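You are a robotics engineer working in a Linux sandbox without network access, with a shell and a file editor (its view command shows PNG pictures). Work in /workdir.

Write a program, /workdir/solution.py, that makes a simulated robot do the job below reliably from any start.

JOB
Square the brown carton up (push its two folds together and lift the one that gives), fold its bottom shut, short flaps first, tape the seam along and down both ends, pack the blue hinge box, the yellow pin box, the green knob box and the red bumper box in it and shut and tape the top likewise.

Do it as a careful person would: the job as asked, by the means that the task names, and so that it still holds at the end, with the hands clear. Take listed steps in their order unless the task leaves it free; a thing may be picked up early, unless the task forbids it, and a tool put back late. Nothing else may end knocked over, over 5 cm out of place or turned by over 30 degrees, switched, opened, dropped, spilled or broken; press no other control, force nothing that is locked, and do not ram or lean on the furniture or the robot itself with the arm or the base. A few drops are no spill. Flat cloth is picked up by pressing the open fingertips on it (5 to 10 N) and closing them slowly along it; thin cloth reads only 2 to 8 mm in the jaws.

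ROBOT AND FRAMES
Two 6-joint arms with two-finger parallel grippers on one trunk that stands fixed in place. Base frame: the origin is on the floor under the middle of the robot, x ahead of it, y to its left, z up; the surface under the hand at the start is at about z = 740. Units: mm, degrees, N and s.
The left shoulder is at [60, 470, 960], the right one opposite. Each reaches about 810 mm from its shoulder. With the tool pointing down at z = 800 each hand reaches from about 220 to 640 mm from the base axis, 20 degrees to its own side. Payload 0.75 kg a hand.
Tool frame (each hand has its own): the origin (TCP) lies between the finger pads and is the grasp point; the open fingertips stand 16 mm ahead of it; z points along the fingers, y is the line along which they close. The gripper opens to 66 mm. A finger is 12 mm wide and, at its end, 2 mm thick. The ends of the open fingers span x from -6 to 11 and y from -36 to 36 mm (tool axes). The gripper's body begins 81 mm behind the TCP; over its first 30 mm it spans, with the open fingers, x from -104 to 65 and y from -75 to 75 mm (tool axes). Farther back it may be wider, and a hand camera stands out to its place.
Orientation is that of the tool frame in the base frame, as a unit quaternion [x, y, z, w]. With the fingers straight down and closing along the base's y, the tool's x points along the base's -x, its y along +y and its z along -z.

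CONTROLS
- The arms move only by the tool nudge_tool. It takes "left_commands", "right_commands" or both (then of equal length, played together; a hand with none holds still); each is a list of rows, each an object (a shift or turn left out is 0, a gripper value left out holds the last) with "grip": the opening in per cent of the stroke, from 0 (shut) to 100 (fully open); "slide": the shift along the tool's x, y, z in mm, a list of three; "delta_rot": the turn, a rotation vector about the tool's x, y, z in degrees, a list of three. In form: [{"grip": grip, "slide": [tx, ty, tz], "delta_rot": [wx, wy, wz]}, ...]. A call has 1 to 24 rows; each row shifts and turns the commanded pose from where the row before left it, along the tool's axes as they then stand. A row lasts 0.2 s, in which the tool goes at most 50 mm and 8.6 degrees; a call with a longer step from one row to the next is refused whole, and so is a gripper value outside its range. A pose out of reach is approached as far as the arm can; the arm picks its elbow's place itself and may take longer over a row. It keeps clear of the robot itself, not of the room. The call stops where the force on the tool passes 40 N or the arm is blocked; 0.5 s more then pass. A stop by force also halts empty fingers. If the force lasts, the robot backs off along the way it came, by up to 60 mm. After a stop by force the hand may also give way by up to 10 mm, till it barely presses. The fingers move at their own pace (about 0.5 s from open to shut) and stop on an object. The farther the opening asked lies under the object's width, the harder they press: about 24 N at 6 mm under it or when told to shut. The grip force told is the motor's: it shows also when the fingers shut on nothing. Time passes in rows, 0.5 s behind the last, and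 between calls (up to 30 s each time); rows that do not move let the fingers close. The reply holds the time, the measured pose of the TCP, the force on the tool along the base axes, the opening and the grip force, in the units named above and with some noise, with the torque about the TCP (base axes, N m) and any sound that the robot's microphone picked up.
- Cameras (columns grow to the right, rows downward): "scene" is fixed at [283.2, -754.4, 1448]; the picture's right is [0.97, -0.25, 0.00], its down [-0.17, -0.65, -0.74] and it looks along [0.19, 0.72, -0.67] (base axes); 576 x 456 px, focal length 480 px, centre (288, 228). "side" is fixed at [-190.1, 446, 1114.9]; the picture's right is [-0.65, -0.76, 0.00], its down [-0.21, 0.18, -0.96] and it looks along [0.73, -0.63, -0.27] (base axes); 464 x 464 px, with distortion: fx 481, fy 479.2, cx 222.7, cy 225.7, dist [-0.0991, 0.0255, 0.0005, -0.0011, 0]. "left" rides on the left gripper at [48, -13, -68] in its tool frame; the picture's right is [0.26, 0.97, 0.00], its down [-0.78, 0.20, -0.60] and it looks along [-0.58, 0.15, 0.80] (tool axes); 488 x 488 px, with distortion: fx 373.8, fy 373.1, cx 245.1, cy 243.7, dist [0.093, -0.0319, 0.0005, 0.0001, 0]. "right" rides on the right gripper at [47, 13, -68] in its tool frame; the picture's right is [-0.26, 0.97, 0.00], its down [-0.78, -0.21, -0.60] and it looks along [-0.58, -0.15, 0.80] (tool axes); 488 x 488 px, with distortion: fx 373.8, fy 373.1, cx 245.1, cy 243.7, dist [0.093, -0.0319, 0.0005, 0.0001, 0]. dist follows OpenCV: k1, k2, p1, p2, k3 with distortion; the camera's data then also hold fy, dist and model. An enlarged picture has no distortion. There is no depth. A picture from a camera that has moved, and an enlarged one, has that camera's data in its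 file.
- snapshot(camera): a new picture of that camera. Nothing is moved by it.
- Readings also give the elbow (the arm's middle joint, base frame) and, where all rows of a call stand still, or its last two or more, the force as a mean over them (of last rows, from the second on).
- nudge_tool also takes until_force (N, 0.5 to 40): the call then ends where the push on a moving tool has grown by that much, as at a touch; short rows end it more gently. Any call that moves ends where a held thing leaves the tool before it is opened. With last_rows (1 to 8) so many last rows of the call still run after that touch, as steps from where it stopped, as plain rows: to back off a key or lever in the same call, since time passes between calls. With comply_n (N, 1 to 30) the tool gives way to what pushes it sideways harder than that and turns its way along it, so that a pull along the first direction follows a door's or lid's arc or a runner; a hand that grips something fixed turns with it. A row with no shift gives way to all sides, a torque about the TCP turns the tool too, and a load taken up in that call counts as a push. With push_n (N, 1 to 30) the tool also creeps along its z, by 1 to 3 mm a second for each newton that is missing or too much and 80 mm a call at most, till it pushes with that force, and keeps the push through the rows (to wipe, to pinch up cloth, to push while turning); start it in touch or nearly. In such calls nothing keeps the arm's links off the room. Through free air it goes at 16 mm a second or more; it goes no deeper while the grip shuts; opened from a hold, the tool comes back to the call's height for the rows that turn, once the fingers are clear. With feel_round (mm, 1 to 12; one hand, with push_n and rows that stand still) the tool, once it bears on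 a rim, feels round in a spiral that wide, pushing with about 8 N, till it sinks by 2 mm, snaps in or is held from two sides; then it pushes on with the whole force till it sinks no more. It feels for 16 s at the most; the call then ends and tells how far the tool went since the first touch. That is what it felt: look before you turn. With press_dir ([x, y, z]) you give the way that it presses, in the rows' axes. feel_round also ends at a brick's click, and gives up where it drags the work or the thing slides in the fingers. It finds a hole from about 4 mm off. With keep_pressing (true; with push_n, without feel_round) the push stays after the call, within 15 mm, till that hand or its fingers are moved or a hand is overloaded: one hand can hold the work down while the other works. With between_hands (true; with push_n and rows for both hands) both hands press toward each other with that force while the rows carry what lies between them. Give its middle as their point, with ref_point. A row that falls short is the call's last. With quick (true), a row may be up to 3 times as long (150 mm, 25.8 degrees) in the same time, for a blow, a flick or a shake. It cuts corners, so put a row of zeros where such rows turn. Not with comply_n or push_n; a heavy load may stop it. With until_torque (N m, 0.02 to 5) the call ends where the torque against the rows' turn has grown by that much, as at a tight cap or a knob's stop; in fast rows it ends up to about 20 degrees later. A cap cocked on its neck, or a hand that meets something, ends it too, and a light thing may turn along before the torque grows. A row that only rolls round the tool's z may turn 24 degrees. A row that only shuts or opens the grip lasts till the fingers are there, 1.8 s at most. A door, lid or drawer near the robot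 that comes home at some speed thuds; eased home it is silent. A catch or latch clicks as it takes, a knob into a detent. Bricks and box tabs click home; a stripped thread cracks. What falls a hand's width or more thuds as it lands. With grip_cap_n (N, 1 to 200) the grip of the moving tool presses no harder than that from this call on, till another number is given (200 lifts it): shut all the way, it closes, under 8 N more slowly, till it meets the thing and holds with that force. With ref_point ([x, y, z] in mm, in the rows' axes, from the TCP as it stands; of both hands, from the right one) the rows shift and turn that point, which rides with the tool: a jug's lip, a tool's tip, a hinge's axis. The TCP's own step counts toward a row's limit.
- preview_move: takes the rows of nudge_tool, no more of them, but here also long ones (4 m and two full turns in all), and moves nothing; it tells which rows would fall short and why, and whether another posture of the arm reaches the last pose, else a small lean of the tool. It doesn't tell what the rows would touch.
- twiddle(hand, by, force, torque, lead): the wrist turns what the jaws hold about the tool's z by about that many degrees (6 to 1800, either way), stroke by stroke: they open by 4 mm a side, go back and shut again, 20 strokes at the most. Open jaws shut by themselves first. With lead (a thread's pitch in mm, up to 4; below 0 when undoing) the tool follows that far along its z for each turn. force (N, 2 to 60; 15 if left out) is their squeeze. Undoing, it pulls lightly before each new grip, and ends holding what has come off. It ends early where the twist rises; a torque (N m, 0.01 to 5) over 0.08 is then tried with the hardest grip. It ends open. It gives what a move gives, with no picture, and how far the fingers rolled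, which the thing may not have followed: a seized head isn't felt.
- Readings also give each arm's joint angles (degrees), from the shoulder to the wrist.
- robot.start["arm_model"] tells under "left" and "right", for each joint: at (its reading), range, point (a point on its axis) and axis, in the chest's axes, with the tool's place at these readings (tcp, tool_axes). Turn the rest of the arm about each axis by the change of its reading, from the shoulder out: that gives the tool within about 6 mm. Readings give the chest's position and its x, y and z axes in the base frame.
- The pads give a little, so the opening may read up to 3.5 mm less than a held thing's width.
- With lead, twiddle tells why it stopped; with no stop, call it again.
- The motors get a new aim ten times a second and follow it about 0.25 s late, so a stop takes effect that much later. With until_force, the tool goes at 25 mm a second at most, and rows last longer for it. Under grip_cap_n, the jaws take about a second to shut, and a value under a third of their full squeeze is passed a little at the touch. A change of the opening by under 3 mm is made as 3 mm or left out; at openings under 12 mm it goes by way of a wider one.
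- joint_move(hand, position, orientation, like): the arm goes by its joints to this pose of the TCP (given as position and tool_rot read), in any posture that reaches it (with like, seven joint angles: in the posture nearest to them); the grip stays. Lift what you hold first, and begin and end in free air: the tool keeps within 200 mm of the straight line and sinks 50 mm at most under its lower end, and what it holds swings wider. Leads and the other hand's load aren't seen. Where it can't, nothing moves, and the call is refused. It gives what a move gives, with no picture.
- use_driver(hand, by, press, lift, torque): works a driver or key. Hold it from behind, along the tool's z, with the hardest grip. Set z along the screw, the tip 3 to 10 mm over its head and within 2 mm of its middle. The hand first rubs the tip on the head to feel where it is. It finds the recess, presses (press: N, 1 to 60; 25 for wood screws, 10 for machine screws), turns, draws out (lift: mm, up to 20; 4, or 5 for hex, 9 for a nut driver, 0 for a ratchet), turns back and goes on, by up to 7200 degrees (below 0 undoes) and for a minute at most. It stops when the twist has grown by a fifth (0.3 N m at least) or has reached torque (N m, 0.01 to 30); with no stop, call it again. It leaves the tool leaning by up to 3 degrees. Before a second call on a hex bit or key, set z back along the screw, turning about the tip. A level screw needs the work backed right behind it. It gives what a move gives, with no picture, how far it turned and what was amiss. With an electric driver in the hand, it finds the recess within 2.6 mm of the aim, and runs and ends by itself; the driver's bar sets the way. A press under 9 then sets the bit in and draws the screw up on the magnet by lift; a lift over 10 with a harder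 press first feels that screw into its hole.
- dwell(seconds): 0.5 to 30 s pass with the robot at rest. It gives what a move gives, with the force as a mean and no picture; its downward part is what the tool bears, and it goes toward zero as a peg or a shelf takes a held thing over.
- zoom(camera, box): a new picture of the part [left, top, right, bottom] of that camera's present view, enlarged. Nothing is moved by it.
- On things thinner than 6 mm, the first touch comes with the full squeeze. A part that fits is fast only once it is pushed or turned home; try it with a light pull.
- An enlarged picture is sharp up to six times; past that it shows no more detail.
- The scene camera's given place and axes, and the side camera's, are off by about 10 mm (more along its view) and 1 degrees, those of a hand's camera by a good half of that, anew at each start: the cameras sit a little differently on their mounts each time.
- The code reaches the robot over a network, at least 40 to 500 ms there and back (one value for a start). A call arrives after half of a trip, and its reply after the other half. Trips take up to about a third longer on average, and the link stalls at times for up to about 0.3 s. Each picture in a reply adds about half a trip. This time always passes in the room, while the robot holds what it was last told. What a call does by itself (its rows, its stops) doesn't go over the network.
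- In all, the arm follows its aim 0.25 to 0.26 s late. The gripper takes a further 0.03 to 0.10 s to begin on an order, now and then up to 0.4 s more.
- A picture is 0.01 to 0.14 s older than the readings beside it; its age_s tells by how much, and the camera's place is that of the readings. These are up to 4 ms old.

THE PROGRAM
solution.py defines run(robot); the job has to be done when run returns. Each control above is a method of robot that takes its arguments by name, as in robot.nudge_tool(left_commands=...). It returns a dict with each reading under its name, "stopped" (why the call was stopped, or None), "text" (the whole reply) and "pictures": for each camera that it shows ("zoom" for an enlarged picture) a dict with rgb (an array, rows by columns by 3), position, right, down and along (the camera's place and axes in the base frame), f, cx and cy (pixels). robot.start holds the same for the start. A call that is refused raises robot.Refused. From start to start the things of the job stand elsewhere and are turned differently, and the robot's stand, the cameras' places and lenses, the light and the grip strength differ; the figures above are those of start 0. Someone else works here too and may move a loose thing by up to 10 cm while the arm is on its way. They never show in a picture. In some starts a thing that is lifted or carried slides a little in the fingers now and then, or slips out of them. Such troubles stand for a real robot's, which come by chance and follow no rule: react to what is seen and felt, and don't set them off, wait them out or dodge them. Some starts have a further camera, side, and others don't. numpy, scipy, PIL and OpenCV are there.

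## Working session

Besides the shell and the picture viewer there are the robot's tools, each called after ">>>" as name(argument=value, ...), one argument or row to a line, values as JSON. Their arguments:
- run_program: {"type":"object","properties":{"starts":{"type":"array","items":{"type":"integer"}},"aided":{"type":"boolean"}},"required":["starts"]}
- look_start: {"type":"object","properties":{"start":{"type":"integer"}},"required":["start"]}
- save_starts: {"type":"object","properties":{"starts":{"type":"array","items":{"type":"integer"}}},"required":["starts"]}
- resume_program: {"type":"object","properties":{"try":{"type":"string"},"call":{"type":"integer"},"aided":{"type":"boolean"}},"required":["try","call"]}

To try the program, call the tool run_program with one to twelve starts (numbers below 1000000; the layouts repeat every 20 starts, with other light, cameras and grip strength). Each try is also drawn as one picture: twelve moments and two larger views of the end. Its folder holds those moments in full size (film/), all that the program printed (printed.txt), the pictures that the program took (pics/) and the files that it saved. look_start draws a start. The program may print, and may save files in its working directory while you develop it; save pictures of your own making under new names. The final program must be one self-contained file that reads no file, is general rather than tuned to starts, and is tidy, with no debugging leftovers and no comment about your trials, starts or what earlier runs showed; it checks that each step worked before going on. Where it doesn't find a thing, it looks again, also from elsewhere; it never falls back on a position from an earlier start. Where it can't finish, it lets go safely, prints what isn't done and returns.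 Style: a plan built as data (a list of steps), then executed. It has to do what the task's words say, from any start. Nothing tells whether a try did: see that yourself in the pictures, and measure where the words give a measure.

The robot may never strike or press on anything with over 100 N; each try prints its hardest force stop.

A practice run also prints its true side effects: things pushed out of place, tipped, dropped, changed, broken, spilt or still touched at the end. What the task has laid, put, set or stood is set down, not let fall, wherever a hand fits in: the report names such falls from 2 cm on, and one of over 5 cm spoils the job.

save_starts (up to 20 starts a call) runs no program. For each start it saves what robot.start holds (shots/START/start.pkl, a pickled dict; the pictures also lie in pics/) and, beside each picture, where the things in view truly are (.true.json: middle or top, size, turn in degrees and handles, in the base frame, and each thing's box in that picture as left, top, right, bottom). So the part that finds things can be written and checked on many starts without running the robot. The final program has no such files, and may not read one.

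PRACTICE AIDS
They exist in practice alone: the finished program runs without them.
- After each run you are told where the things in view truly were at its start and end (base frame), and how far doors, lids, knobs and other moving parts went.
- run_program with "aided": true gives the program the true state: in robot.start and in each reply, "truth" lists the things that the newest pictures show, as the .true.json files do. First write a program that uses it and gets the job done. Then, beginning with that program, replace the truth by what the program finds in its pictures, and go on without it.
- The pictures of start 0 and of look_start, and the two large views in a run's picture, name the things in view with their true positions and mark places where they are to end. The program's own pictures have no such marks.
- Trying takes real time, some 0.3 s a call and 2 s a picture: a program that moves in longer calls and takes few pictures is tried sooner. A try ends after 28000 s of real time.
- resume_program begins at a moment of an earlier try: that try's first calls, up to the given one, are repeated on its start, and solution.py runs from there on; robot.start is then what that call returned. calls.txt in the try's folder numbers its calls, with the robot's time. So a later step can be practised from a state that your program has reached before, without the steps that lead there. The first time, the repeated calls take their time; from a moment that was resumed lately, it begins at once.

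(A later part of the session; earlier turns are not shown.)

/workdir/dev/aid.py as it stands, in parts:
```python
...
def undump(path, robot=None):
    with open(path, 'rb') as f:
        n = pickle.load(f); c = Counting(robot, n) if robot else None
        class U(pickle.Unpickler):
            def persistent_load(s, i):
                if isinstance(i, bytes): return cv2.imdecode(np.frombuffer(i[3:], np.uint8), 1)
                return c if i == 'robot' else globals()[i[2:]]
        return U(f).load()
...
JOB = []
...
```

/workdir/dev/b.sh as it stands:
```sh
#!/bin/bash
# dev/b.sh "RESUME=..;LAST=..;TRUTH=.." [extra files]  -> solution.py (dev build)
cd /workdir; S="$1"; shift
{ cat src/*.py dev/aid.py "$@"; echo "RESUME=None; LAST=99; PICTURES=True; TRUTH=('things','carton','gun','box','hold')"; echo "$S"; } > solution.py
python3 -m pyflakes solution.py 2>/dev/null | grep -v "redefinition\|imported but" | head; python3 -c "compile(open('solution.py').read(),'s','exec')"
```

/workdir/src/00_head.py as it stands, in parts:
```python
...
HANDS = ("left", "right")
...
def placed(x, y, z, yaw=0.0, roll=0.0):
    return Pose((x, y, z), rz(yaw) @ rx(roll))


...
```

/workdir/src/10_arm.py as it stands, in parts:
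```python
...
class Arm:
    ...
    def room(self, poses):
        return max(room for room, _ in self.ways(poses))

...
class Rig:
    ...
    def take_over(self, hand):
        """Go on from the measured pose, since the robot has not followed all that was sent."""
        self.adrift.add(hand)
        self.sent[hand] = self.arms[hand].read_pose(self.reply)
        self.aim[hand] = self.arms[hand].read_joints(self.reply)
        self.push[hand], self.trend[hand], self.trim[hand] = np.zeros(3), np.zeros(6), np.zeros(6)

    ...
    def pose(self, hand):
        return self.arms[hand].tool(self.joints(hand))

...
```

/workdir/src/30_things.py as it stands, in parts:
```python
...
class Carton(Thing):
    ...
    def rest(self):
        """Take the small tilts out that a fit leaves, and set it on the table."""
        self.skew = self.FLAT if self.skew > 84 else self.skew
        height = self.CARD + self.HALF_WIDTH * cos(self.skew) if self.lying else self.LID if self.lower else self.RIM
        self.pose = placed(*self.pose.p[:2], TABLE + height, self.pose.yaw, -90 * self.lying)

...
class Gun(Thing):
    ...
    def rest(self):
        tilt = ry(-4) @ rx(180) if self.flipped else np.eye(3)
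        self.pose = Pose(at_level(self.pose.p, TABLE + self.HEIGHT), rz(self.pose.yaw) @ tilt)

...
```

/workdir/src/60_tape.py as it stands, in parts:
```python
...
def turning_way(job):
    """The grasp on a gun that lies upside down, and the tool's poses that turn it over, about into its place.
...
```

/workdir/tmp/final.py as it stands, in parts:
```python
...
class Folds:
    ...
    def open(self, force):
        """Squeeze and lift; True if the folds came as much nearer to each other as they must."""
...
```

```bash
cd /workdir && cat src/30_things.py src/40_see.py src/65_pack.py
```

```text
# ---------------------------------------------------------------- the things of the job

TABLE = 740.0
BOARD = TABLE + 9   # the top of the board that the boxes wait on


def cuboid(low, high):
    """A solid as (its middle, its half sizes), from two corners."""
    return Pose((vec(*low) + high) / 2), (vec(*high) - low) / 2


def ring(centre, radius, count):
    """The sides of a polygon that stands for a level circle."""
    points = np.array([centre + rz(a) @ X * radius * (1 + 3.3 / count ** 2) for a in np.linspace(0, 360, count + 1)])
    return np.stack([points[:-1], points[1:]], 1)


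class Thing:
    """Something that is made of cuboids."""
    name = tint = None
    turns = range(0, 360, 8)   # in which it is sought when it is lost
    plain, sure = 0.15, 0.21   # how well it must fit a picture to count as seen, and to end a search at once
    fallen = False             # it has slipped out of the fingers, so it may lie on another side

    def __init__(self, pose, *parts):
        self.pose, self.parts = pose, parts

    def solids(self):
        """The room that it takes."""
        return [(self.pose @ middle, half) for middle, half in self.parts]

    def body(self):
        """The cuboids that show in a picture."""
        return self.solids()

    def lines(self):
        return edges(self.body())

    def spots(self):
        """Points at which it shows its tint."""
        grid = list(product((-0.6, 0, 0.6), (-0.6, 0, 0.6), [1]))
        return np.vstack([pose(half * grid) for pose, half in self.body()])

    def spread(self):
        """By about how much a fit may change it, in the terms of `moved`."""
        return vec(10, 10, 2.5, 0.4, 0.4, 5)

    def hinges(self):
        return []

    def sides(self):
        """The ways in which it may lie, the likeliest first."""
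        return [self, self.tumbled()] if self.fallen else [self]

    def moved(self, change):
        """A copy, shifted and turned about its origin by so much along the base's axes."""
        thing = copy(self)
        thing.pose = Pose(self.pose.p + change[:3], turn(change[3:6]) @ self.pose.R)
        return thing


class Carton(Thing):
    """The carton's walls and flaps.

    Its frame lies in the middle of the walls: z toward the end that is worked on,
    x toward the left (short) wall, y toward the near (long) wall.
    """
    SIDES = LEFT, NEAR, RIGHT, FAR = range(4)
    SHORT = [LEFT, RIGHT]
    HALF_LENGTH, HALF_WIDTH, CARD = 120.0, 85.0, 3.5   # the first two to the walls' inner faces
    LONG_CREASE, SHORT_CREASE, FLAP = 50.6, 47.0, 85.5
    END = HALF_LENGTH + CARD            # outer face of a short wall
    FLANK = HALF_WIDTH + CARD           # outer face of a long wall
    LID = LONG_CREASE + CARD / 2        # outer face of a shut end
    FLOOR = -SHORT_CREASE + CARD / 2    # inner face of the shut lower end
    RIM = LONG_CREASE + FLAP            # edge of an unfolded long flap
    FLAT = 88.0                         # the skew of the flat carton
    name, tint, turns, plain = "carton", "brown", range(-48, 49, 6), 0.125
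    taped = False                       # its upper end

    def __init__(self, pose, skew=0.0, upper=(0, 0, 0, 0), lower=0.0):
        super().__init__(pose)
        self.skew = skew
        self.upper, self.lower = vec(*upper), lower   # how far the flaps are folded in; 90 where they are held flat

    def solids(self):
        short = (self.HALF_LENGTH * X, rz(-self.skew) @ X, self.HALF_WIDTH, self.SHORT_CREASE)
        long = (self.HALF_WIDTH * rz(-self.skew) @ Y, Y, self.HALF_LENGTH, self.LONG_CREASE)
        solids = []
        for (middle, out, half, crease), sign, upper in zip((short, long) * 2, (1, 1, -1, -1), self.upper):
            wall = self.pose @ Pose(sign * (middle + out * self.CARD / 2), axes(Z, y=sign * out))
            solids.append((wall, vec(half, self.CARD / 2, crease)))
            for end, angle in ((wall, upper), (wall @ Pose(R=ry(180)), self.lower)):
                solids.append((end @ Pose(crease * Z, rx(angle)) @ Pose(self.FLAP / 2 * Z),
                               vec(half - 3, self.CARD / 2, self.FLAP / 2)))
        return solids

    def body(self):
        strip, half = cuboid((-self.HALF_LENGTH, -24, self.LID), (self.HALF_LENGTH, 24, self.LID + 2))
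        return self.solids() + [(self.pose @ strip, half)] * self.taped

    def spots(self):
        return np.array([pose(vec(0.6 * half[0], 0, -0.4 * half[2])) for pose, half in self.solids()])

    @property
    def lying(self):
        return self.pose.R[2, 1] < -0.7

    def rest(self):
        """Take the small tilts out that a fit leaves, and set it on the table."""
        self.skew = self.FLAT if self.skew > 84 else self.skew
        height = self.CARD + self.HALF_WIDTH * cos(self.skew) if self.lying else self.LID if self.lower else self.RIM
        self.pose = placed(*self.pose.p[:2], TABLE + height, self.pose.yaw, -90 * self.lying)

    def spring_back(self):
        """The hands have let go of the upper flaps."""
        if not self.taped:
            self.upper = np.minimum(self.upper, np.where(np.isin(self.SIDES, self.SHORT), 80, 0.6 * self.upper))

    def hinges(self):
        """Those that are free to spring, by their places in a change; folded flaps keep it square."""
        if not self.upper.any():
            return [] if self.lower else [6]
        return [7 + side for side in self.SIDES if self.upper[side] % 90]

    def bent(self, hinge):
        now = np.r_[self.skew, self.upper][hinge - 6]
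        angles = range(-30, 90, 2) if hinge == 6 else np.clip(now + np.arange(-30, 31, 3), 2, 88)
        return [self.moved((angle - now) * (np.arange(11) == hinge)) for angle in angles]

    def spread(self):
        return np.r_[super().spread(), 0.6 if self.skew > 80 else 2, 4, 4, 4, 4]

    def moved(self, change):
        """The change may go on with that of the skew and those of the upper flaps."""
        carton = super().moved(change)
        if len(change) > 6:
            carton.skew = self.skew + change[6]
            carton.upper = np.where(self.upper % 90, np.clip(self.upper + change[7:], 1, 89), self.upper)
            if self.lying:   # the wall that it lies on stays where it is
                carton.pose = carton.pose @ Pose(self.HALF_WIDTH * (rz(-self.skew) - rz(-carton.skew)) @ Y)
        return carton


class Gun(Thing):
    """The tape gun; in its frame x runs along the handle to the head and z is up as it lies."""
    HEIGHT = 29.0
    ROLLER, ROLLER_RADIUS = vec(141.5, -48.5, 0), 12.0
    HUB = vec(37.5, 12, 22)   # the middle of the roll's upper face
    name, tint, breadth = "tape gun", "red", 22.0
    WEIGHT, BALANCE = 3.5, vec(30, 0, 0)
    BALLS = np.array([(36, 13.5, 0, 62), (143.5, -46.5, 0, 30), (95, -25, 0, 40),
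                      (-100, -15, 0, 25), (-140, -15, 0, 25)])
    GRASP = Pose((-42, -15, 0), axes(vec(1, 0, -1), x=Z))   # the tool's pose on the handle
    NOSE, BUTT = vec(153, 0, -HEIGHT), vec(-110, -15, 0)    # what it is tilted up on, and hung from
    PLATE = np.c_[[(-36, -39), (102, -50), (145, -58), (151, -49), (72, 17), (-36, 17)], np.full(6, -HEIGHT)]

    def __init__(self, pose):
        super().__init__(pose, cuboid((-153, -27, -29), (-18, -2, 15)), cuboid((-18, -63, -29), (155, 68, 29)))

    @property
    def flipped(self):
        return self.pose.R[2, 2] < 0

    def rest(self):
        tilt = ry(-4) @ rx(180) if self.flipped else np.eye(3)
        self.pose = Pose(at_level(self.pose.p, TABLE + self.HEIGHT), rz(self.pose.yaw) @ tilt)

    def tumbled(self):
        gun = self.moved(np.r_[0, 0, 0, 180 * self.pose.R[:, 0]])
        gun.rest()
        return gun

    def covers(self, point):
        return any((np.abs(pose.inv()(point)) < half + 10)[:2].all() for pose, half in self.solids())

    def body(self):
        middle, half = cuboid((-151, -25.5, -14), (-40 if self.flipped else -22.5, -4.5, 13))
        return [(self.pose @ middle, half)]

    def lines(self):
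        head = [ring(self.HUB, 37, 12), ring(self.HUB, 53.7, 16), ring(self.ROLLER + 23 * Z, 12, 6)]
        if self.flipped:
            head = [ring(self.HUB - 47 * Z, 37, 12)[1:5], ring(self.HUB - 47 * Z, 53.7, 16)[1:7],
                    np.stack([self.PLATE, np.roll(self.PLATE, 1, 0)], 1)]
        return np.vstack([super().lines(), self.pose(np.vstack(head))])

    def spots(self):
        hub = ring(self.HUB - 47 * Z, 28, 12)[2:5] if self.flipped else ring(self.HUB, 24, 4)
        return self.pose([*hub[:, 0], *[(x, -15, 5) for x in (-135, -100, -70, -40)]])

    def spread(self):
        return vec(10, 10, 2.5, 2, 2, 5) if self.flipped else super().spread()


class Handle(Thing):
    """What the hand's camera sees of the gun that it holds; the frame has the gun's axes and lies at the grasp."""
    tint = "red"
    SIDES = [[(-99.6, -25.6, 6.5), (-27.3, -25.6, 6.5)], [(-27.3, -4.3, 8.5), (-99.6, -4.3, 8.5)]]
    END = [[(-24.1, -24.7, 8.1), (-20.9, -20.9, 9.9)], [(-21.3, -19, 9.9), (-21.3, -10.7, 9.9)],
           [(-21.2, -8.9, 10.3), (-24.3, -5.4, 9.6)]]   # short but telling, so it counts three times
    OUTLINE = np.vstack([ring(Gun.HUB, 37.5, 48)[20:31], ring(Gun.HUB - 2 * Z, 37.5, 48)[20:31],
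                         ring(Gun.HUB - 1.9 * Z, 53.35, 48)[20:32],
                         ring(Gun.HUB - 49.3 * Z, 53.35, 48)[[21, 22, 23, 29, 30, 31]],
                         SIDES, END, END, END]) - Gun.GRASP.p

    def lines(self):
        return self.pose(self.OUTLINE)

    def spots(self):
        return self.pose([(x, 0, 10) for x in (-20, -10, 0, 10)])

    def spread(self):
        return vec(4, 1, 3, 2, 2, 2)


class Box(Thing):
    """One of the boxes to pack; its frame lies in the middle of its underside, x along its length."""
    turns, plain, sure = range(0, 180, 10), 0.11, 0.15

    def __init__(self, name, size, seat):
        self.name, self.size, self.tint = name, vec(*size), name.split()[0]
        self.breadth = size[1]
        self.seat = seat   # its place on the carton's floor
        super().__init__(Pose(BOARD * Z), (Pose(size[2] / 2 * Z), self.size / 2))

    def spread(self):
        return vec(8, 8, 4, 0.4, 0.4, 6)

    def rest(self):
        self.pose = placed(*self.pose.p[:2], np.clip(self.pose.p[2], TABLE, BOARD), self.pose.yaw)

    def tumbled(self):
        box = Box(self.name, self.size[[0, 2, 1]], self.seat)
        box.pose = self.pose
        return box


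BOXES = [("blue hinge box", (95, 50, 40), (30, -36)),
         ("yellow pin box", (70, 45, 30), (-62, 34)),
         ("green knob box", (80, 45, 40), (28, 35)),
         ("red bumper box", (70, 45, 25), (-62, -33))]

FURNITURE = {"table": Thing(Pose(), cuboid((255, -900, 0), (1100, 400, TABLE))),
             "stand": Thing(Pose(), cuboid((-400, -330, 0), (185, 330, 840)))}


# ---------------------------------------------------------------- looking

def viewpoints(rig, hand, points, distance, but):
    """Postures from which a hand's camera has a free view of these points, the handiest first."""
    arm, target, postures, costs = rig.arms[hand], points.mean(0), [], []
    for bearing, slope, roll in product(range(0, 360, 30), (50, 65, 80), range(0, 360, 45)):
        along = -rz(bearing) @ ry(-slope) @ X
        camera = Pose(target - distance * along, axes(along, y=-Z) @ rz(roll) @ rx(-9))
        for room, q in arm.ways([camera @ arm.camera.inv()]):
            if room > 8 and abs(q[4]) > 15:
                postures.append(q)
                costs.append(np.abs(q - rig.joints(hand)) @ (2, 1, 1, 0.5, 0.5, 0.4) + 3 * abs(slope - 65))
    found, solids, other = [], rig.solids(but), rig.balls(OTHER[hand])
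    for q, cost, room in zip(postures, costs, rig.clearance(hand, postures) if postures else []):
        if room > 35:
            eye = (arm.tool(q) @ arm.camera).p
            found.append((cost + 1000 * (behind_balls(eye, points, *other) | behind(eye, points, solids)).mean(), q))
    return [q for _, q in sorted(found, key=lambda pair: pair[0])]


def look_at(rig, hand, points, eyes, but=(), distance=280):
    """A picture of these points, taken well away from the `eyes` so far, or None if there is no such place."""
    distance = max(distance, 2.1 * np.linalg.norm(points - points.mean(0), axis=1).max())
    if rig.width(hand) < 60:
        rig.grip(hand, 66)
    for q in viewpoints(rig, hand, points, distance, but):
        eye = (rig.arms[hand].tool(q) @ rig.arms[hand].camera).p
        if all(norm(eye - other) > distance / 3 for other in eyes):
            eyes.append(eye)
            rig.go(hand, q)
            rig.wait()
            return Picture(rig.look(hand))
    return None


def recognise(picture, thing, around=None, to_beat=0.0):
    """Update a thing from a picture; it is sought near where it was, or widely around a spot.

    Returns how well it fits there, or 0 if it is not seen.
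    """
    if around is None:
        fits = [picture.locate(side, 114, range(-30, 31, 5)) for side in thing.sides()]
    else:
        shift = np.r_[(around - thing.pose.p)[:2], 0, 0, 0, 0]
        fits = [picture.locate(side.moved(shift), 240, thing.turns) for side in thing.sides()]
    found = max(fits, key=lambda fit: picture.quality(fit) + 0.02 * (fit is fits[0]))
    quality, (table, half) = picture.quality(found), FURNITURE["table"].solids()[0]
    overhang = (np.abs(corners(found.solids()) - table.p) - half)[:, :2].max(0)
    if quality < max(thing.plain, to_beat) or (overhang > (70, 0)).any():
        return 0.0
    vars(thing).update(vars(found))
    thing.rest()
    return quality


def find(job, things, hands=HANDS):
    """Look over the table, part by part and from new sides each round, till all these things are seen."""
    rig, seen = job.rig, dict.fromkeys(things, 0.0)
    parts = [(hand, vec(450, y, TABLE), []) for hand, y in (("left", 130), ("right", -220), ("right", -560))]
    for _ in range(3):
        for hand, spot, eyes in parts:
            doubtful = [thing for thing in things if seen[thing] < thing.sure]
            picture = doubtful and hand in hands and look_at(rig, hand, spot + CORNERS * (160, 160, 0), eyes)
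            if picture:
                for thing in doubtful:
                    seen[thing] = recognise(picture, thing, spot, seen[thing]) or seen[thing]
                # The gun's red handle looks much like a box.
                seen.update({box: 0.0 for box in things if isinstance(box, Box) and job.gun.covers(box.pose.p)})
                if hand == "left":
                    rig.park(hand)
        if all(seen.values()):
            return
    raise Failed(f"the {min(seen, key=seen.get).name} is nowhere to be seen")


def see(job, thing, hand="right"):
    """Look at a thing till a picture bears out what is known of it; returns its pose."""
    eyes = []
    for attempt in range(5):
        expected = corners(thing.solids())
        picture = look_at(job.rig, hand, expected, eyes, but=(thing.name,))
        if picture and recognise(picture, thing):
            if np.linalg.norm(corners(thing.solids()) - expected, axis=-1).max() < 35:
                return thing.pose
        elif attempt == 2:
            find(job, [thing], [h for h in HANDS if h == hand or job.rig.parked(h)])
            eyes = []
    raise Failed(f"the {thing.name} is not to be seen as it should be")


def glance(job, thing, hand):
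    """Look at a thing from close by, where the hand is; True if it is still about where it was."""
    picture = Picture(job.rig.look(hand))
    starts = [thing.moved(np.r_[shift, 0, 0, 0]) for shift in [0 * X, *CORNERS * (4, 4, 6)]]
    found = picture.polish(max((picture.fit(start) for start in starts), key=picture.quality))
    if picture.quality(found) < thing.plain or max(found.pose.gap(thing.pose)) > 14:
        return False
    thing.pose = Pose(found.pose.p, rz(found.pose.yaw - thing.pose.yaw) @ thing.pose.R)
    return True


def take(job, hand, thing, choose, opening, squeeze):
    """Grip a thing from above, with a last look on the way down, since it may have been moved meanwhile.

    `choose()` gives the tool's pose on the thing and the poses that are to follow; its last answer is returned.
    """
    rig = job.rig
    for _ in range(5):
        see(job, thing, hand)
        grasp, onward = choose()
        rig.grip(hand, opening, grip_cap_n=200)
        rig.travel(hand, thing.pose @ grasp + 90 * Z, thing.pose @ grasp, *onward)
        rig.move(hand, thing.pose @ grasp + 45 * Z, step=20)
        rig.settle([hand], 1.2)
        rig.wait()
        if glance(job, thing, hand):
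            rig.move(hand, thing.pose @ grasp + 30 * Z, thing.pose @ grasp, step=10)
            note(job, "at the thing")
            if abs(rig.grip(hand, 0, grip_cap_n=squeeze) - thing.breadth) < 5:
                rig.blocks.pop(thing.name, None)
                return grasp, onward
            rig.grip(hand, opening, grip_cap_n=200)
        rig.move(hand, rig.aimed(hand) + 70 * Z, step=20)
    raise Failed(f"the {hand} hand does not get hold of the {thing.name}")


def table_height(spots):
    """The level at which most of the spots on the table lie."""
    levels = spots[(np.abs(spots - (600, -230, TABLE)) < (330, 550, 12)).all(1), 2]
    if len(levels) < 20:
        return TABLE
    near = np.abs(levels - levels[:, None]) < 1.5
    return levels[near[near.sum(1).argmax()]].mean()


def standing_board(spots):
    """The room that the instruction board takes, from the spots that were matched above the table."""
    spots = spots[(spots[:, 2] > TABLE + 70) & (np.abs(spots - (700, -230, 900)) < (400, 600, 250)).all(1)]
    if len(spots) < 30:
        return Thing(Pose())
    for _ in range(5):
        middle, (_, _, R) = spots.mean(0), np.linalg.svd(spots - spots.mean(0), full_matrices=False)
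        off = np.abs((spots - middle) @ R[2])
        spots = spots[off < max(8, 2 * off.mean())]
    R = axes(R[2], x=-Z)
    low, high = np.percentile((spots - middle) @ R, (0.5, 99.5), axis=0)
    return Thing(Pose(middle, R), cuboid(low - (35, 35, 6), high + (130, 35, 6)))


def fit_hold(job, view):
    """How the gun lies in the fingers, or None if it is not seen there; its springy twist is not kept."""
    tool = Pose(R=Gun.GRASP.R)
    view.pose, view.robot = tool @ job.rig.arms["right"].camera, (np.zeros((0, 3)), np.zeros(0))
    picture, was = Picture(view), Handle(tool @ job.hold @ Pose(Gun.GRASP.p))
    random, best = np.random.default_rng(0), was
    push = job.rig.push["right"] @ job.rig.pose("right").R
    strained = abs(np.cross(job.hold(Gun.ROLLER), push) @ job.hold.R[:, 2]) > 300

    def merit(handle):   # it seldom pivots far, and twists only under a push across the roller
        roll, pivot, twist = turn_of(was.pose.R.T @ handle.pose.R)
        return picture.quality(handle) - 0.001 * abs(pivot) - 0.03 * (np.hypot(roll, twist) > 3.5 and not strained)

    for width in (0.2, 0.5, 1, 1, 1.4):
        starts = [was.moved(width * random.normal(size=6) * (7, 0, 3, 0, 9, 0) + (0, 0, 0, -roll * twist, 0, twist))
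                  for twist in np.linspace(-14, 14, 9) for roll in (0, 0.8)]
        best = max([best] + [picture.fit(start, (24, 10, 4)) for start in starts], key=merit)
        best = picture.fit(best, (6, 3))
        if merit(best) > 0.225:
            break
    if picture.quality(best) < Handle.plain:
        return None
    roll, pivot, twist = turn_of(best.pose.R)
    if np.hypot(roll, twist) < 6:
        job.hold = tool.inv() @ Pose(best.pose.p * (1, 0, 1), ry(pivot)) @ Pose(-Gun.GRASP.p)
    return tool.inv() @ best.pose @ Pose(-Gun.GRASP.p)


def see_roller(job):
    """Look at the gun in the hand; returns where its roller is, from the middle of the carton's shut end."""
    gun = fit_hold(job, job.rig.look("right"))
    if gun is None:
        raise Failed("the tape gun has slipped")
    return (job.carton.pose.inv() @ job.rig.pose("right") @ gun)(Gun.ROLLER) - Carton.LID * Z


# ---------------------------------------------------------------- packing

RELAYS = [vec(x, y, 0) for y in (-48, -62, -34) for x in (222, 210)]   # beside the carton's left end


def box_grasp(box, camera, lean):
    return fingertip((box.size[2] - 17) * Z, ry(lean) @ -Z, camera * X)


def box_way(job, hand, box, heading, lift, way, grasps):
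    """The handiest grasp on a box, and the tool's poses that lift the box and take it along this way."""
    if box.pose.R[:, 0] @ heading < 0:
        box.pose = box.pose @ Pose(R=rz(180))
    ways = [(grasp, [pose @ grasp for pose in (box.pose, box.pose + lift * Z, *way)]) for grasp in grasps]
    return max(ways, key=lambda way: min(20, job.rig.arms[hand].room(way[1])))


def way_to_relay(job, box):
    """To the spot that both hands reach best."""
    there, but, ways = copy(box), (box.name, "table"), []
    for relay in RELAYS:
        there.pose = spot = Pose(at_level(job.carton.pose(relay), TABLE - 1), job.carton.pose.R)
        grasp, way = box_way(job, "left", box, Y, 65, [spot + 75 * Z, spot + 20 * Z, spot],
                             [box_grasp(box, 1, lean) for lean in (15, 25, 35)])
        ease = min(job.rig.ease("left", way[::-1], but), job.rig.ease("right", way_into_carton(job, there)[1], but))
        ways.append((min(ease, 15), grasp, way))
    return max(ways, key=lambda way: way[0])[1:]


def way_into_carton(job, box):
    (x, y), carton = box.seat, job.carton.pose
    tilt, floor = 14 * np.sign(y), Carton.FLOOR - 1.5   # tilted, the hand clears the long flaps
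    way = [carton @ Pose((x, y * share, floor + up + box.breadth / 2 * abs(sin(tilt * share))), rx(tilt * share))
           for up, share in ((208, 0), (123, 0), (65, 0), (47, 1), (0, 1))]
    return box_way(job, "right", box, carton.R[:, 0], 215, way, [box_grasp(box, -1, -11 * np.sign(x))])


def move_box(job, hand, box, find_way, paces):
    """Grip a box and take it along its way; if the hand is held up, it puts the box back. Returns the way."""
    rig = job.rig
    grasp, way = take(job, hand, box, lambda: find_way(job, box), min(66, box.breadth + 18), 14)
    way[0] = box.pose @ grasp
    try:
        for reached, (pose, step) in enumerate(zip(way[1:], paces)):
            rig.move(hand, pose, step=step, swing=4 + step / 12)
            if rig.width(hand) < box.breadth - 8:
                raise Failed(f"the {box.name} has slipped out")
            if step > paces[min(reached + 1, len(paces) - 1)]:
                rig.settle([hand], 1.5)
        note(job, "set down")
    except Failed:
        if rig.width(hand) > box.breadth - 8:
            rig.move(hand, *way[reached::-1], step=15, swing=5)
        else:
            box.fallen = True
        raise
    finally:
        box.pose, rig.blocks[box.name] = rig.pose(hand) @ grasp.inv(), box
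        box.rest()
        rig.grip(hand, box.breadth + 8, grip_cap_n=200)
    return way


def packed(job, box):
    """Whether the box, if it was last had over the carton, shows in it from above."""
    rig, pose = job.rig, job.carton.pose
    if (np.abs(pose.inv()(box.pose.p)[:2]) > (Carton.END + 40, Carton.FLANK + 40)).any():
        return False
    rig.blocks.pop(box.name, None)
    inside = pose(list(product(range(-112, 113, 5), range(-77, 78, 5), [Carton.FLOOR + box.size[2]])))
    for x in (-62, -35):
        rig.travel("right", pose @ fingertip(vec(x, 0, Carton.RIM + 40), ry(11) @ -Z, -X))
        rig.wait()
        area = 25 * Picture(rig.look("right")).painted(inside, box.tint).sum()
        note(job, f"out {area / box.size[0] / box.size[1]:.2f}")
        if area > box.size[0] * box.size[1] / 4:
            return True
    return False


def pack_box(job, name):
    """The right hand packs a box; the left one first brings it nearer if need be."""
    rig, box = job.rig, job.boxes[name]
    if packed(job, box):
        return
    if rig.arms["right"].room(way_into_carton(job, box)[1]) < 8:
        way = move_box(job, "left", box, way_to_relay, (25, 25, 25, 6))
        rig.move("left", way[-1] + 80 * Z, step=25)
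        rig.park("left")
    way = move_box(job, "right", box, way_into_carton, (35, 35, 35, 10, 10, 10))
    rig.move("right", *way[:1:-1], step=15, swing=5)
    if not packed(job, box):
        raise Failed(f"the {name} does not show in the carton")
```

```bash
cd /workdir && cat dev/dry.py dev/off.py
```

```text
"""kinematics-only run: python3 dev/dry.py START ['RESUME=..'] """
import sys,os
dry=None
exec(open('/workdir/dev/off.py').read())
n=int(sys.argv[1]); exec(' '.join(sys.argv[2:]))
import json
class Dry:
    Refused=ZeroDivisionError
    def __init__(s):
        s.start=pickle.load(open(f'/workdir/shots/{n}/start.pkl','rb')); s.rig=None
        s.start['truth']=[t for f in glob.glob(f'/workdir/shots/{n}/pics/*.true.json') for t in json.load(open(f))['things']]
    def snapshot(s,camera): return s.start
    def any(s,**kw):
        r=dict(s.rig.reply); r['stopped']=None; r['text']=''; r['heard']='rip snap'
        for h in HANDS:
            a=s.rig.arms[h]; q=s.rig.aim[h]
            if kw.get('hand')==h: q=np.delete(kw['like'],2)*a.mirror; q=q-a.sag(q+a.zero)
            P=a.tool(q); r[h+'_position']=P.p; r[h+'_tool_rot']=Rotation.from_matrix(P.R).as_quat()
            r[h+'_joint angles']=np.insert(q*a.mirror,2,0)
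            for row in kw.get(h+'_commands',[]):
                if 'grip' in row:
                    w=row['grip']*0.66; was=r[h+'_gripper_width']
                    r[h+'_gripper_width']=w if w or not(was==50 or was in(63,66) and kw.get('grip_cap_n')==14) else 22 if was==50 else 46
                    if w==66 and was==36: r[h+"_gripper_width"]=55
        return r
    def __getattr__(s,n): return s.any
dry=Dry(); _init=Rig.__init__
def init(s,r): _init(s,r); dry.rig=s
Rig.__init__=init
match_views=lambda views:[]
SEED=globals().get('SEED')
if SEED is not None:
    rnd=np.random.default_rng(SEED)
    def fit_joint_zeros(rig,views,pairs):
        for a in rig.arms.values(): a.zero=rnd.uniform(-1,1,6)*(1.5,.5,.4,4.3,2.4,7)
        print('zero',*[a.zero for a in rig.arms.values()])
    _rec=recognise
    def recognise(picture,thing,around=None,to_beat=0.):
        if around is None and thing.name=='carton' and thing.skew<15 and not to_beat and JOB[0].__dict__.get('step')!=NOW[0] and NOW[0] in (2,4,7,14,17,18,24,28):
            JOB[0].step=NOW[0]; k=1 if NOW[0] in (2,17) else .6
            thing.pose=thing.pose.turned(Z*rnd.uniform(-5,5)*k,thing.pose.p)+np.r_[rnd.uniform(-13,13,2)*k,0]
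        return _rec(picture,thing,around,to_beat)
    _tell=None
M={}; _cmd=Rig.command
def _c(s,h,q,f):
    m=M.setdefault(h,[99,99,99,'',0]); m[0]=min(m[0],s.arms[h].margin(q)); m[1]=min(m[1],abs(q[4])); m[4]+=1
    c=s.clearance(h,q,but=('carton','table'))[0]
    if c<m[2]: m[2]=c; m[3]=max(s.blocks,key=lambda k:k not in('carton','table') and s.clearance(h,q,but=('carton','table',k))[0]-c+1e-6*(k=='stand'))
    return _cmd(s,h,q,f)
Rig.command=_c
T0=[time.time()]
def dry_tell(job,tag):
    if SEED is None or any(m[0]<3 or m[2]<0 for m in M.values()): print(f'{tag[:34]:34}',*[f'{h[0]}: n{m[4]} m{m[0]:.0f} s{m[1]:.0f} c{m[2]:.0f} {m[3][:5] if m[2]<25 else ""};' for h,m in M.items()],f'{time.time()-T0[0]:.0f}s')
    M.clear(); T0[0]=time.time()
run(dry)
import glob,sys,os
for f in sorted(glob.glob('/workdir/src/*.py'))+['/workdir/dev/aid.py']: exec(compile(open(f).read(),f,'exec'))
RESUME=None; LAST=99; PICTURES=True; TRUTH=('things','carton','gun','box','hold')
from PIL import Image
def ortho(v,z,x0,x1,y0,y1,res=1.0,grid=50,F=None):
    xs=np.arange(x1,x0,-res); ys=np.arange(y1,y0,-res)
    P=np.stack([*np.meshgrid(xs,ys,indexing='ij'),np.full((len(xs),len(ys)),z)],-1)
    u=v.pixels(P if F is None else F(P)).astype(np.float32); im=cv2.remap(v.rgb,u[...,0],u[...,1],cv2.INTER_CUBIC)
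    if grid:
        for x in range(-(-x0//grid)*grid,x1,grid):
            r=int((x1-x)/res); im[min(r,len(xs)-1),::3]=(0,255,255); cv2.putText(im,str(x),(0,r),0,.35,(255,255,255))
        for y in range(-(-y0//grid)*grid,y1,grid):
            c=int((y1-y)/res); im[::3,min(c,len(ys)-1)]=(0,255,255); cv2.putText(im,str(y),(c,10),0,.35,(255,255,255))
    return im
def show(ims,cols=None,name='a',scale=1,labels=None):
    ims=[cv2.resize(i,None,fx=scale,fy=scale,interpolation=cv2.INTER_AREA if scale<1 else cv2.INTER_CUBIC) for i in ims]
    for i,l in zip(ims,labels or []): cv2.putText(i,str(l),(2,12),0,.42,(255,255,0))
    cols=cols or len(ims); h=max(i.shape[0] for i in ims); w=max(i.shape[1] for i in ims)
    M=np.zeros((h*(-(-len(ims)//cols)),w*cols,3),np.uint8)
    for k,i in enumerate(ims): M[k//cols*h:k//cols*h+i.shape[0],k%cols*w:k%cols*w+i.shape[1]]=i
    Image.fromarray(M).save(f'/workdir/tmp/{name}.png')
# NOTES (dev only)
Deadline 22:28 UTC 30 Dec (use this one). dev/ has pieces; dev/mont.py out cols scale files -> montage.
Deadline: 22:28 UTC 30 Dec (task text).
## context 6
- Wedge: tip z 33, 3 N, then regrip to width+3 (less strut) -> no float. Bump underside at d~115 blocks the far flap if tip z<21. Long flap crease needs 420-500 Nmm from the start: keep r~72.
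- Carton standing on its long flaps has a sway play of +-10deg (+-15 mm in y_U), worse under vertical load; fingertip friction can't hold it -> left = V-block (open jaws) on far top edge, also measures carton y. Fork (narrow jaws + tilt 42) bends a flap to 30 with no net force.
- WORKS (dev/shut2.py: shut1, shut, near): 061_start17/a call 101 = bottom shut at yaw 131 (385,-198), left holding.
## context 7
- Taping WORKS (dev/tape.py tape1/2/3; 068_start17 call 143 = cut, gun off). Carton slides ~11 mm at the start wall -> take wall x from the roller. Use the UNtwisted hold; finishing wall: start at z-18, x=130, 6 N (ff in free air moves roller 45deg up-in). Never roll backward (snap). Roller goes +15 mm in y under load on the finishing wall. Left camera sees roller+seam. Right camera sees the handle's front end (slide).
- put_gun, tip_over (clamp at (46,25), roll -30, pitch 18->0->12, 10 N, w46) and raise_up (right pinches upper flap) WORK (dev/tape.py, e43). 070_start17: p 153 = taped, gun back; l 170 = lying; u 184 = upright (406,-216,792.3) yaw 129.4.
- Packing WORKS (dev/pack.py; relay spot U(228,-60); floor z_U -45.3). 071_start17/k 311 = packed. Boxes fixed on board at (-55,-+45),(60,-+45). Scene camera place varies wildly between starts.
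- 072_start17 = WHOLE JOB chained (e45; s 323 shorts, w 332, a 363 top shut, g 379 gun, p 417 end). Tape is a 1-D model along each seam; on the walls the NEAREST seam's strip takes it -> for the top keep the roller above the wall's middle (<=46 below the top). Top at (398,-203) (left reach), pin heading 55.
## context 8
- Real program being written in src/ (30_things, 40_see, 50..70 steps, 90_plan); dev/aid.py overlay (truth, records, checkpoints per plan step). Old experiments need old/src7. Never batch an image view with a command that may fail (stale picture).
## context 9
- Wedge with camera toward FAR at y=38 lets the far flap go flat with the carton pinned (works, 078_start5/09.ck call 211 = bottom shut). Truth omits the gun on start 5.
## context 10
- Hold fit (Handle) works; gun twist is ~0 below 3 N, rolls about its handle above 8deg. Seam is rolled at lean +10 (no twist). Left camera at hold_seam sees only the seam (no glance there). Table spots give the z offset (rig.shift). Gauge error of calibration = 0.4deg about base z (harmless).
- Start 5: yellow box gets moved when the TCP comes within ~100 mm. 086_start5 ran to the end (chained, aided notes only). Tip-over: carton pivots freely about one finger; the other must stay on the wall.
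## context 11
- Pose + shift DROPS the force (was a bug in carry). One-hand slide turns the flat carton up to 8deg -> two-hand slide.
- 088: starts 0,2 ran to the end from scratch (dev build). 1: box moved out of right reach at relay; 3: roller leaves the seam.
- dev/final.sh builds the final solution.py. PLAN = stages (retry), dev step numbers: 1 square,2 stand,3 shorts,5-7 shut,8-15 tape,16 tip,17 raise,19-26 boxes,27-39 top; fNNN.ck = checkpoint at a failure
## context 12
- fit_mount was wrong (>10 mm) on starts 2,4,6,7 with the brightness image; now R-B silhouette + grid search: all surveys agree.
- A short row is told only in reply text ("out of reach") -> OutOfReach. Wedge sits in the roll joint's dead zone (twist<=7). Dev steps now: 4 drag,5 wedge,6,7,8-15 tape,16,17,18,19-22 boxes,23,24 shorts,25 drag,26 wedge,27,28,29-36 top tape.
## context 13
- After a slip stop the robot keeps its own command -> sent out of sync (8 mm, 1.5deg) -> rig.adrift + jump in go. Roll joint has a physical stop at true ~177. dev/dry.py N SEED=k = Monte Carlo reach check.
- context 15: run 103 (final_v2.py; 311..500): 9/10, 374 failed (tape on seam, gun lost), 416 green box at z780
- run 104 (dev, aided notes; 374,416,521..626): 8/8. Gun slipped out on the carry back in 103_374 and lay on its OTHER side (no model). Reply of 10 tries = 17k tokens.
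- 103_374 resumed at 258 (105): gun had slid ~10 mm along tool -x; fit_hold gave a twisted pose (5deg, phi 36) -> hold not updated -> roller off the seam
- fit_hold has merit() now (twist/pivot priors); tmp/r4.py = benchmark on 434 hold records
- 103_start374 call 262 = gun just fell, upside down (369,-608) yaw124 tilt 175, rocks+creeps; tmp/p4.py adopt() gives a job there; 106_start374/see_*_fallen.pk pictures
```

```bash
cd /workdir && cat > tmp/t1.py <<'E'
exec(open('/workdir/dev/off.py').read())
job,_=undump('/workdir/runs/104_start374/11.ck'); JOB[:]=[job]; rig=job.rig
print(job.gun_home.p, job.gun_home.yaw)
import time
for x,y in [(300,-400),(370,-608),(450,-400),(450,-600),(550,-400),(550,-600),(350,-700),(620,-520)]:
    out=[]
    for yaw in range(0,360,30):
        job.gun.pose=placed(x,y,769,yaw,180); job.gun.rest()
        t=time.time(); g,way=turning_way(job)
        out.append(int(rig.arms['right'].room([job.gun.pose@g+90*Z,job.gun.pose@g,*way])))
    print(x,y,out,round(time.time()-t,2))
E
python3 tmp/t1.py
```

```text
[ 467.9 -556.7  769. ] 12.32789438074214
300 -400 [13, 12, 15, 21, 25, 25, 25, 25, 25, 25, 25, 19] 0.24
370 -608 [15, 25, 25, 25, 25, 25, 25, 25, 25, 25, 25, 15] 0.23
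450 -400 [13, 18, 25, 25, 25, 25, 25, 24, 25, 25, 25, 25] 0.22
450 -600 [15, 25, 25, 25, 25, 22, 21, 25, 25, 25, 25, 14] 0.23
550 -400 [15, 19, 25, 25, 16, -99, -99, -99, -99, 13, 25, 25] 0.22
550 -600 [15, 25, 25, 16, -99, -99, -99, -99, -99, 24, 25, 17] 0.21
350 -700 [15, 25, 25, 25, 25, 25, 25, 25, 25, 25, 25, 15] 0.23
620 -520 [15, 25, 23, -99, -99, -99, -99, -99, -99, -99, 21, 25] 0.21
```

```bash
cd /workdir && cat > tmp/p5.py <<'E'
def adopt(job, robot, failed):
    job.rig.reply = robot.start
    for h in HANDS: job.rig.take_over(h)
    job.rig.robot.n = 262; failed.append(1)
E
dev/b.sh "RESUME='104_start374/11';LAST=16;MAXFAIL=3;PATCH='adopt(job, robot, failed)'" tmp/p5.py; cat src/55_shut.py | sed -n 120,200p
```

```text
    angle = rest = carton.upper[Carton.FAR]
    rig.grip("left", 66)
    rig.travel("left", push_far(pose, rest, gap=25), *[push_far(pose, a) for a in np.linspace(rest, 90, 7)])
    rig.move("left", push_far(pose, rest), step=8)
    torque = 460.0
    for _ in range(14):
        keep_wedge(job)
        goal = min(angle + 12, 88)
        rig.move("left", *[push_far(pose, a, torque / far_radius(a) * spring(a, rest))
                           for a in np.linspace(angle, goal, 4)[1:]], step=7)
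        angle = carton.upper[Carton.FAR] = max(rest, flap_angle(Carton.FAR, pose.inv()(rig.pose("left")(UPPER_TIP))))
        note(job, f"goal {goal:.0f} felt {angle:.0f} torque {torque:.0f} tip {pose.inv()(rig.pose('left')(UPPER_TIP))}")
        if angle >= 80:
            break
        torque = np.clip(torque + np.clip((goal - angle - 1) * 12, -60, 90), 250, 850)
    else:
        raise Failed("the far flap does not fold")
    rig.move("left", push_far(pose, 90, 12, inward=1), step=6)
    carton.upper[[*Carton.SHORT, Carton.FAR]] = 90
    if job.wedged:
        pull_wedge(job)
    see(job, carton)
    carton.pose = pose


def pull_wedge(job):
    job.wedged, pose = False, job.rig.aimed("right")
    job.rig.grip("right", 40)
    job.rig.move("right", pose + 25 * Z, pose + 145 * Z, step=15)


def hold_flaps(job):
    """The left hand presses both long flaps down, also anew when a stop has let it go slack."""
    rig, pose = job.rig, job.carton.pose
    if not job.flaps_held:
        rig.grip("left", 66)
        rig.travel("left", hold_seam(pose, 35, x=50), hold_seam(pose))
    if not rig.push["left"].any():
        rig.anchor("left")
        rig.move("left", hold_seam(pose, 8), hold_seam(pose), hold_seam(pose, force=18), step=6)
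    job.flaps_held, job.carton.upper = True, np.full(4, 90.0)


def fold_near_flap(job):
    """The right hand folds the near flap against the left hand, which then holds both down."""
    rig, carton = job.rig, job.carton
    first = carton.pose

    def felt():   # the left hand's lower finger lies on the far wall
        carton.pose = first + first.R[:, 1] * (first.inv()(rig.pose("left")(LOWER_TIP))[1] + Carton.FLANK + 2)
        return carton.pose

    pose, force = felt(), 6.0
    angle = rest = carton.upper[Carton.NEAR]
    rig.grip("right", 66)
    rig.travel("right", push_near(pose, rest, gap=22) + 50 * Z, *[push_near(pose, a) for a in np.linspace(rest, 90, 7)])
    rig.move("right", push_near(pose, rest, gap=22), push_near(pose, rest), step=10)
    for _ in range(12):
        goal = min(angle + 15, 90)
        path = [push_near(pose, a, force * spring(a, rest)) for a in np.linspace(angle, goal, 4)[1:]]
        rig.move_both({"right": path,
                       "left": [push_far(first, 90, 12, inward=1.5 - p.force @ first.R[:, 1]) for p in path]}, step=7)
        pose = felt()
        angle = carton.upper[Carton.NEAR] = max(rest, flap_angle(Carton.NEAR, pose.inv()(rig.pose("right")(LOWER_TIP))))
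        note(job, f"goal {goal:.0f} felt {angle:.0f} force {force:.1f}")
        if angle >= 80:
            break
        force = np.clip(force + np.clip((goal - angle - 3) * 0.1, -1, 1), 5, 11)
    else:
        raise Failed("the near flap does not fold")
    rig.move_both({"right": [push_near(pose, 90, 16)], "left": [push_far(first, 90, 9, inward=1)]}, step=5)
    pose, carton.upper[Carton.NEAR] = felt(), 90
    away = [push_far(pose, 90, gap=gap) - 20 * pose.R[:, 1] for gap in (25, 60)]
    rig.move("left", push_far(pose, 90), *away, step=10)
    note(job, "left off")
    hold_flaps(job)
    rig.move("right", push_near(pose, 90), push_near(pose, 90, gap=50), step=10)
    see(job, job.carton)
    if max(carton.pose.inv()(rig.pose("left")([UPPER_TIP, LOWER_TIP]))[:, 2]) > Carton.LID + 14:
        job.flaps_held = False
        raise Failed("the long flaps do not lie flat")
```

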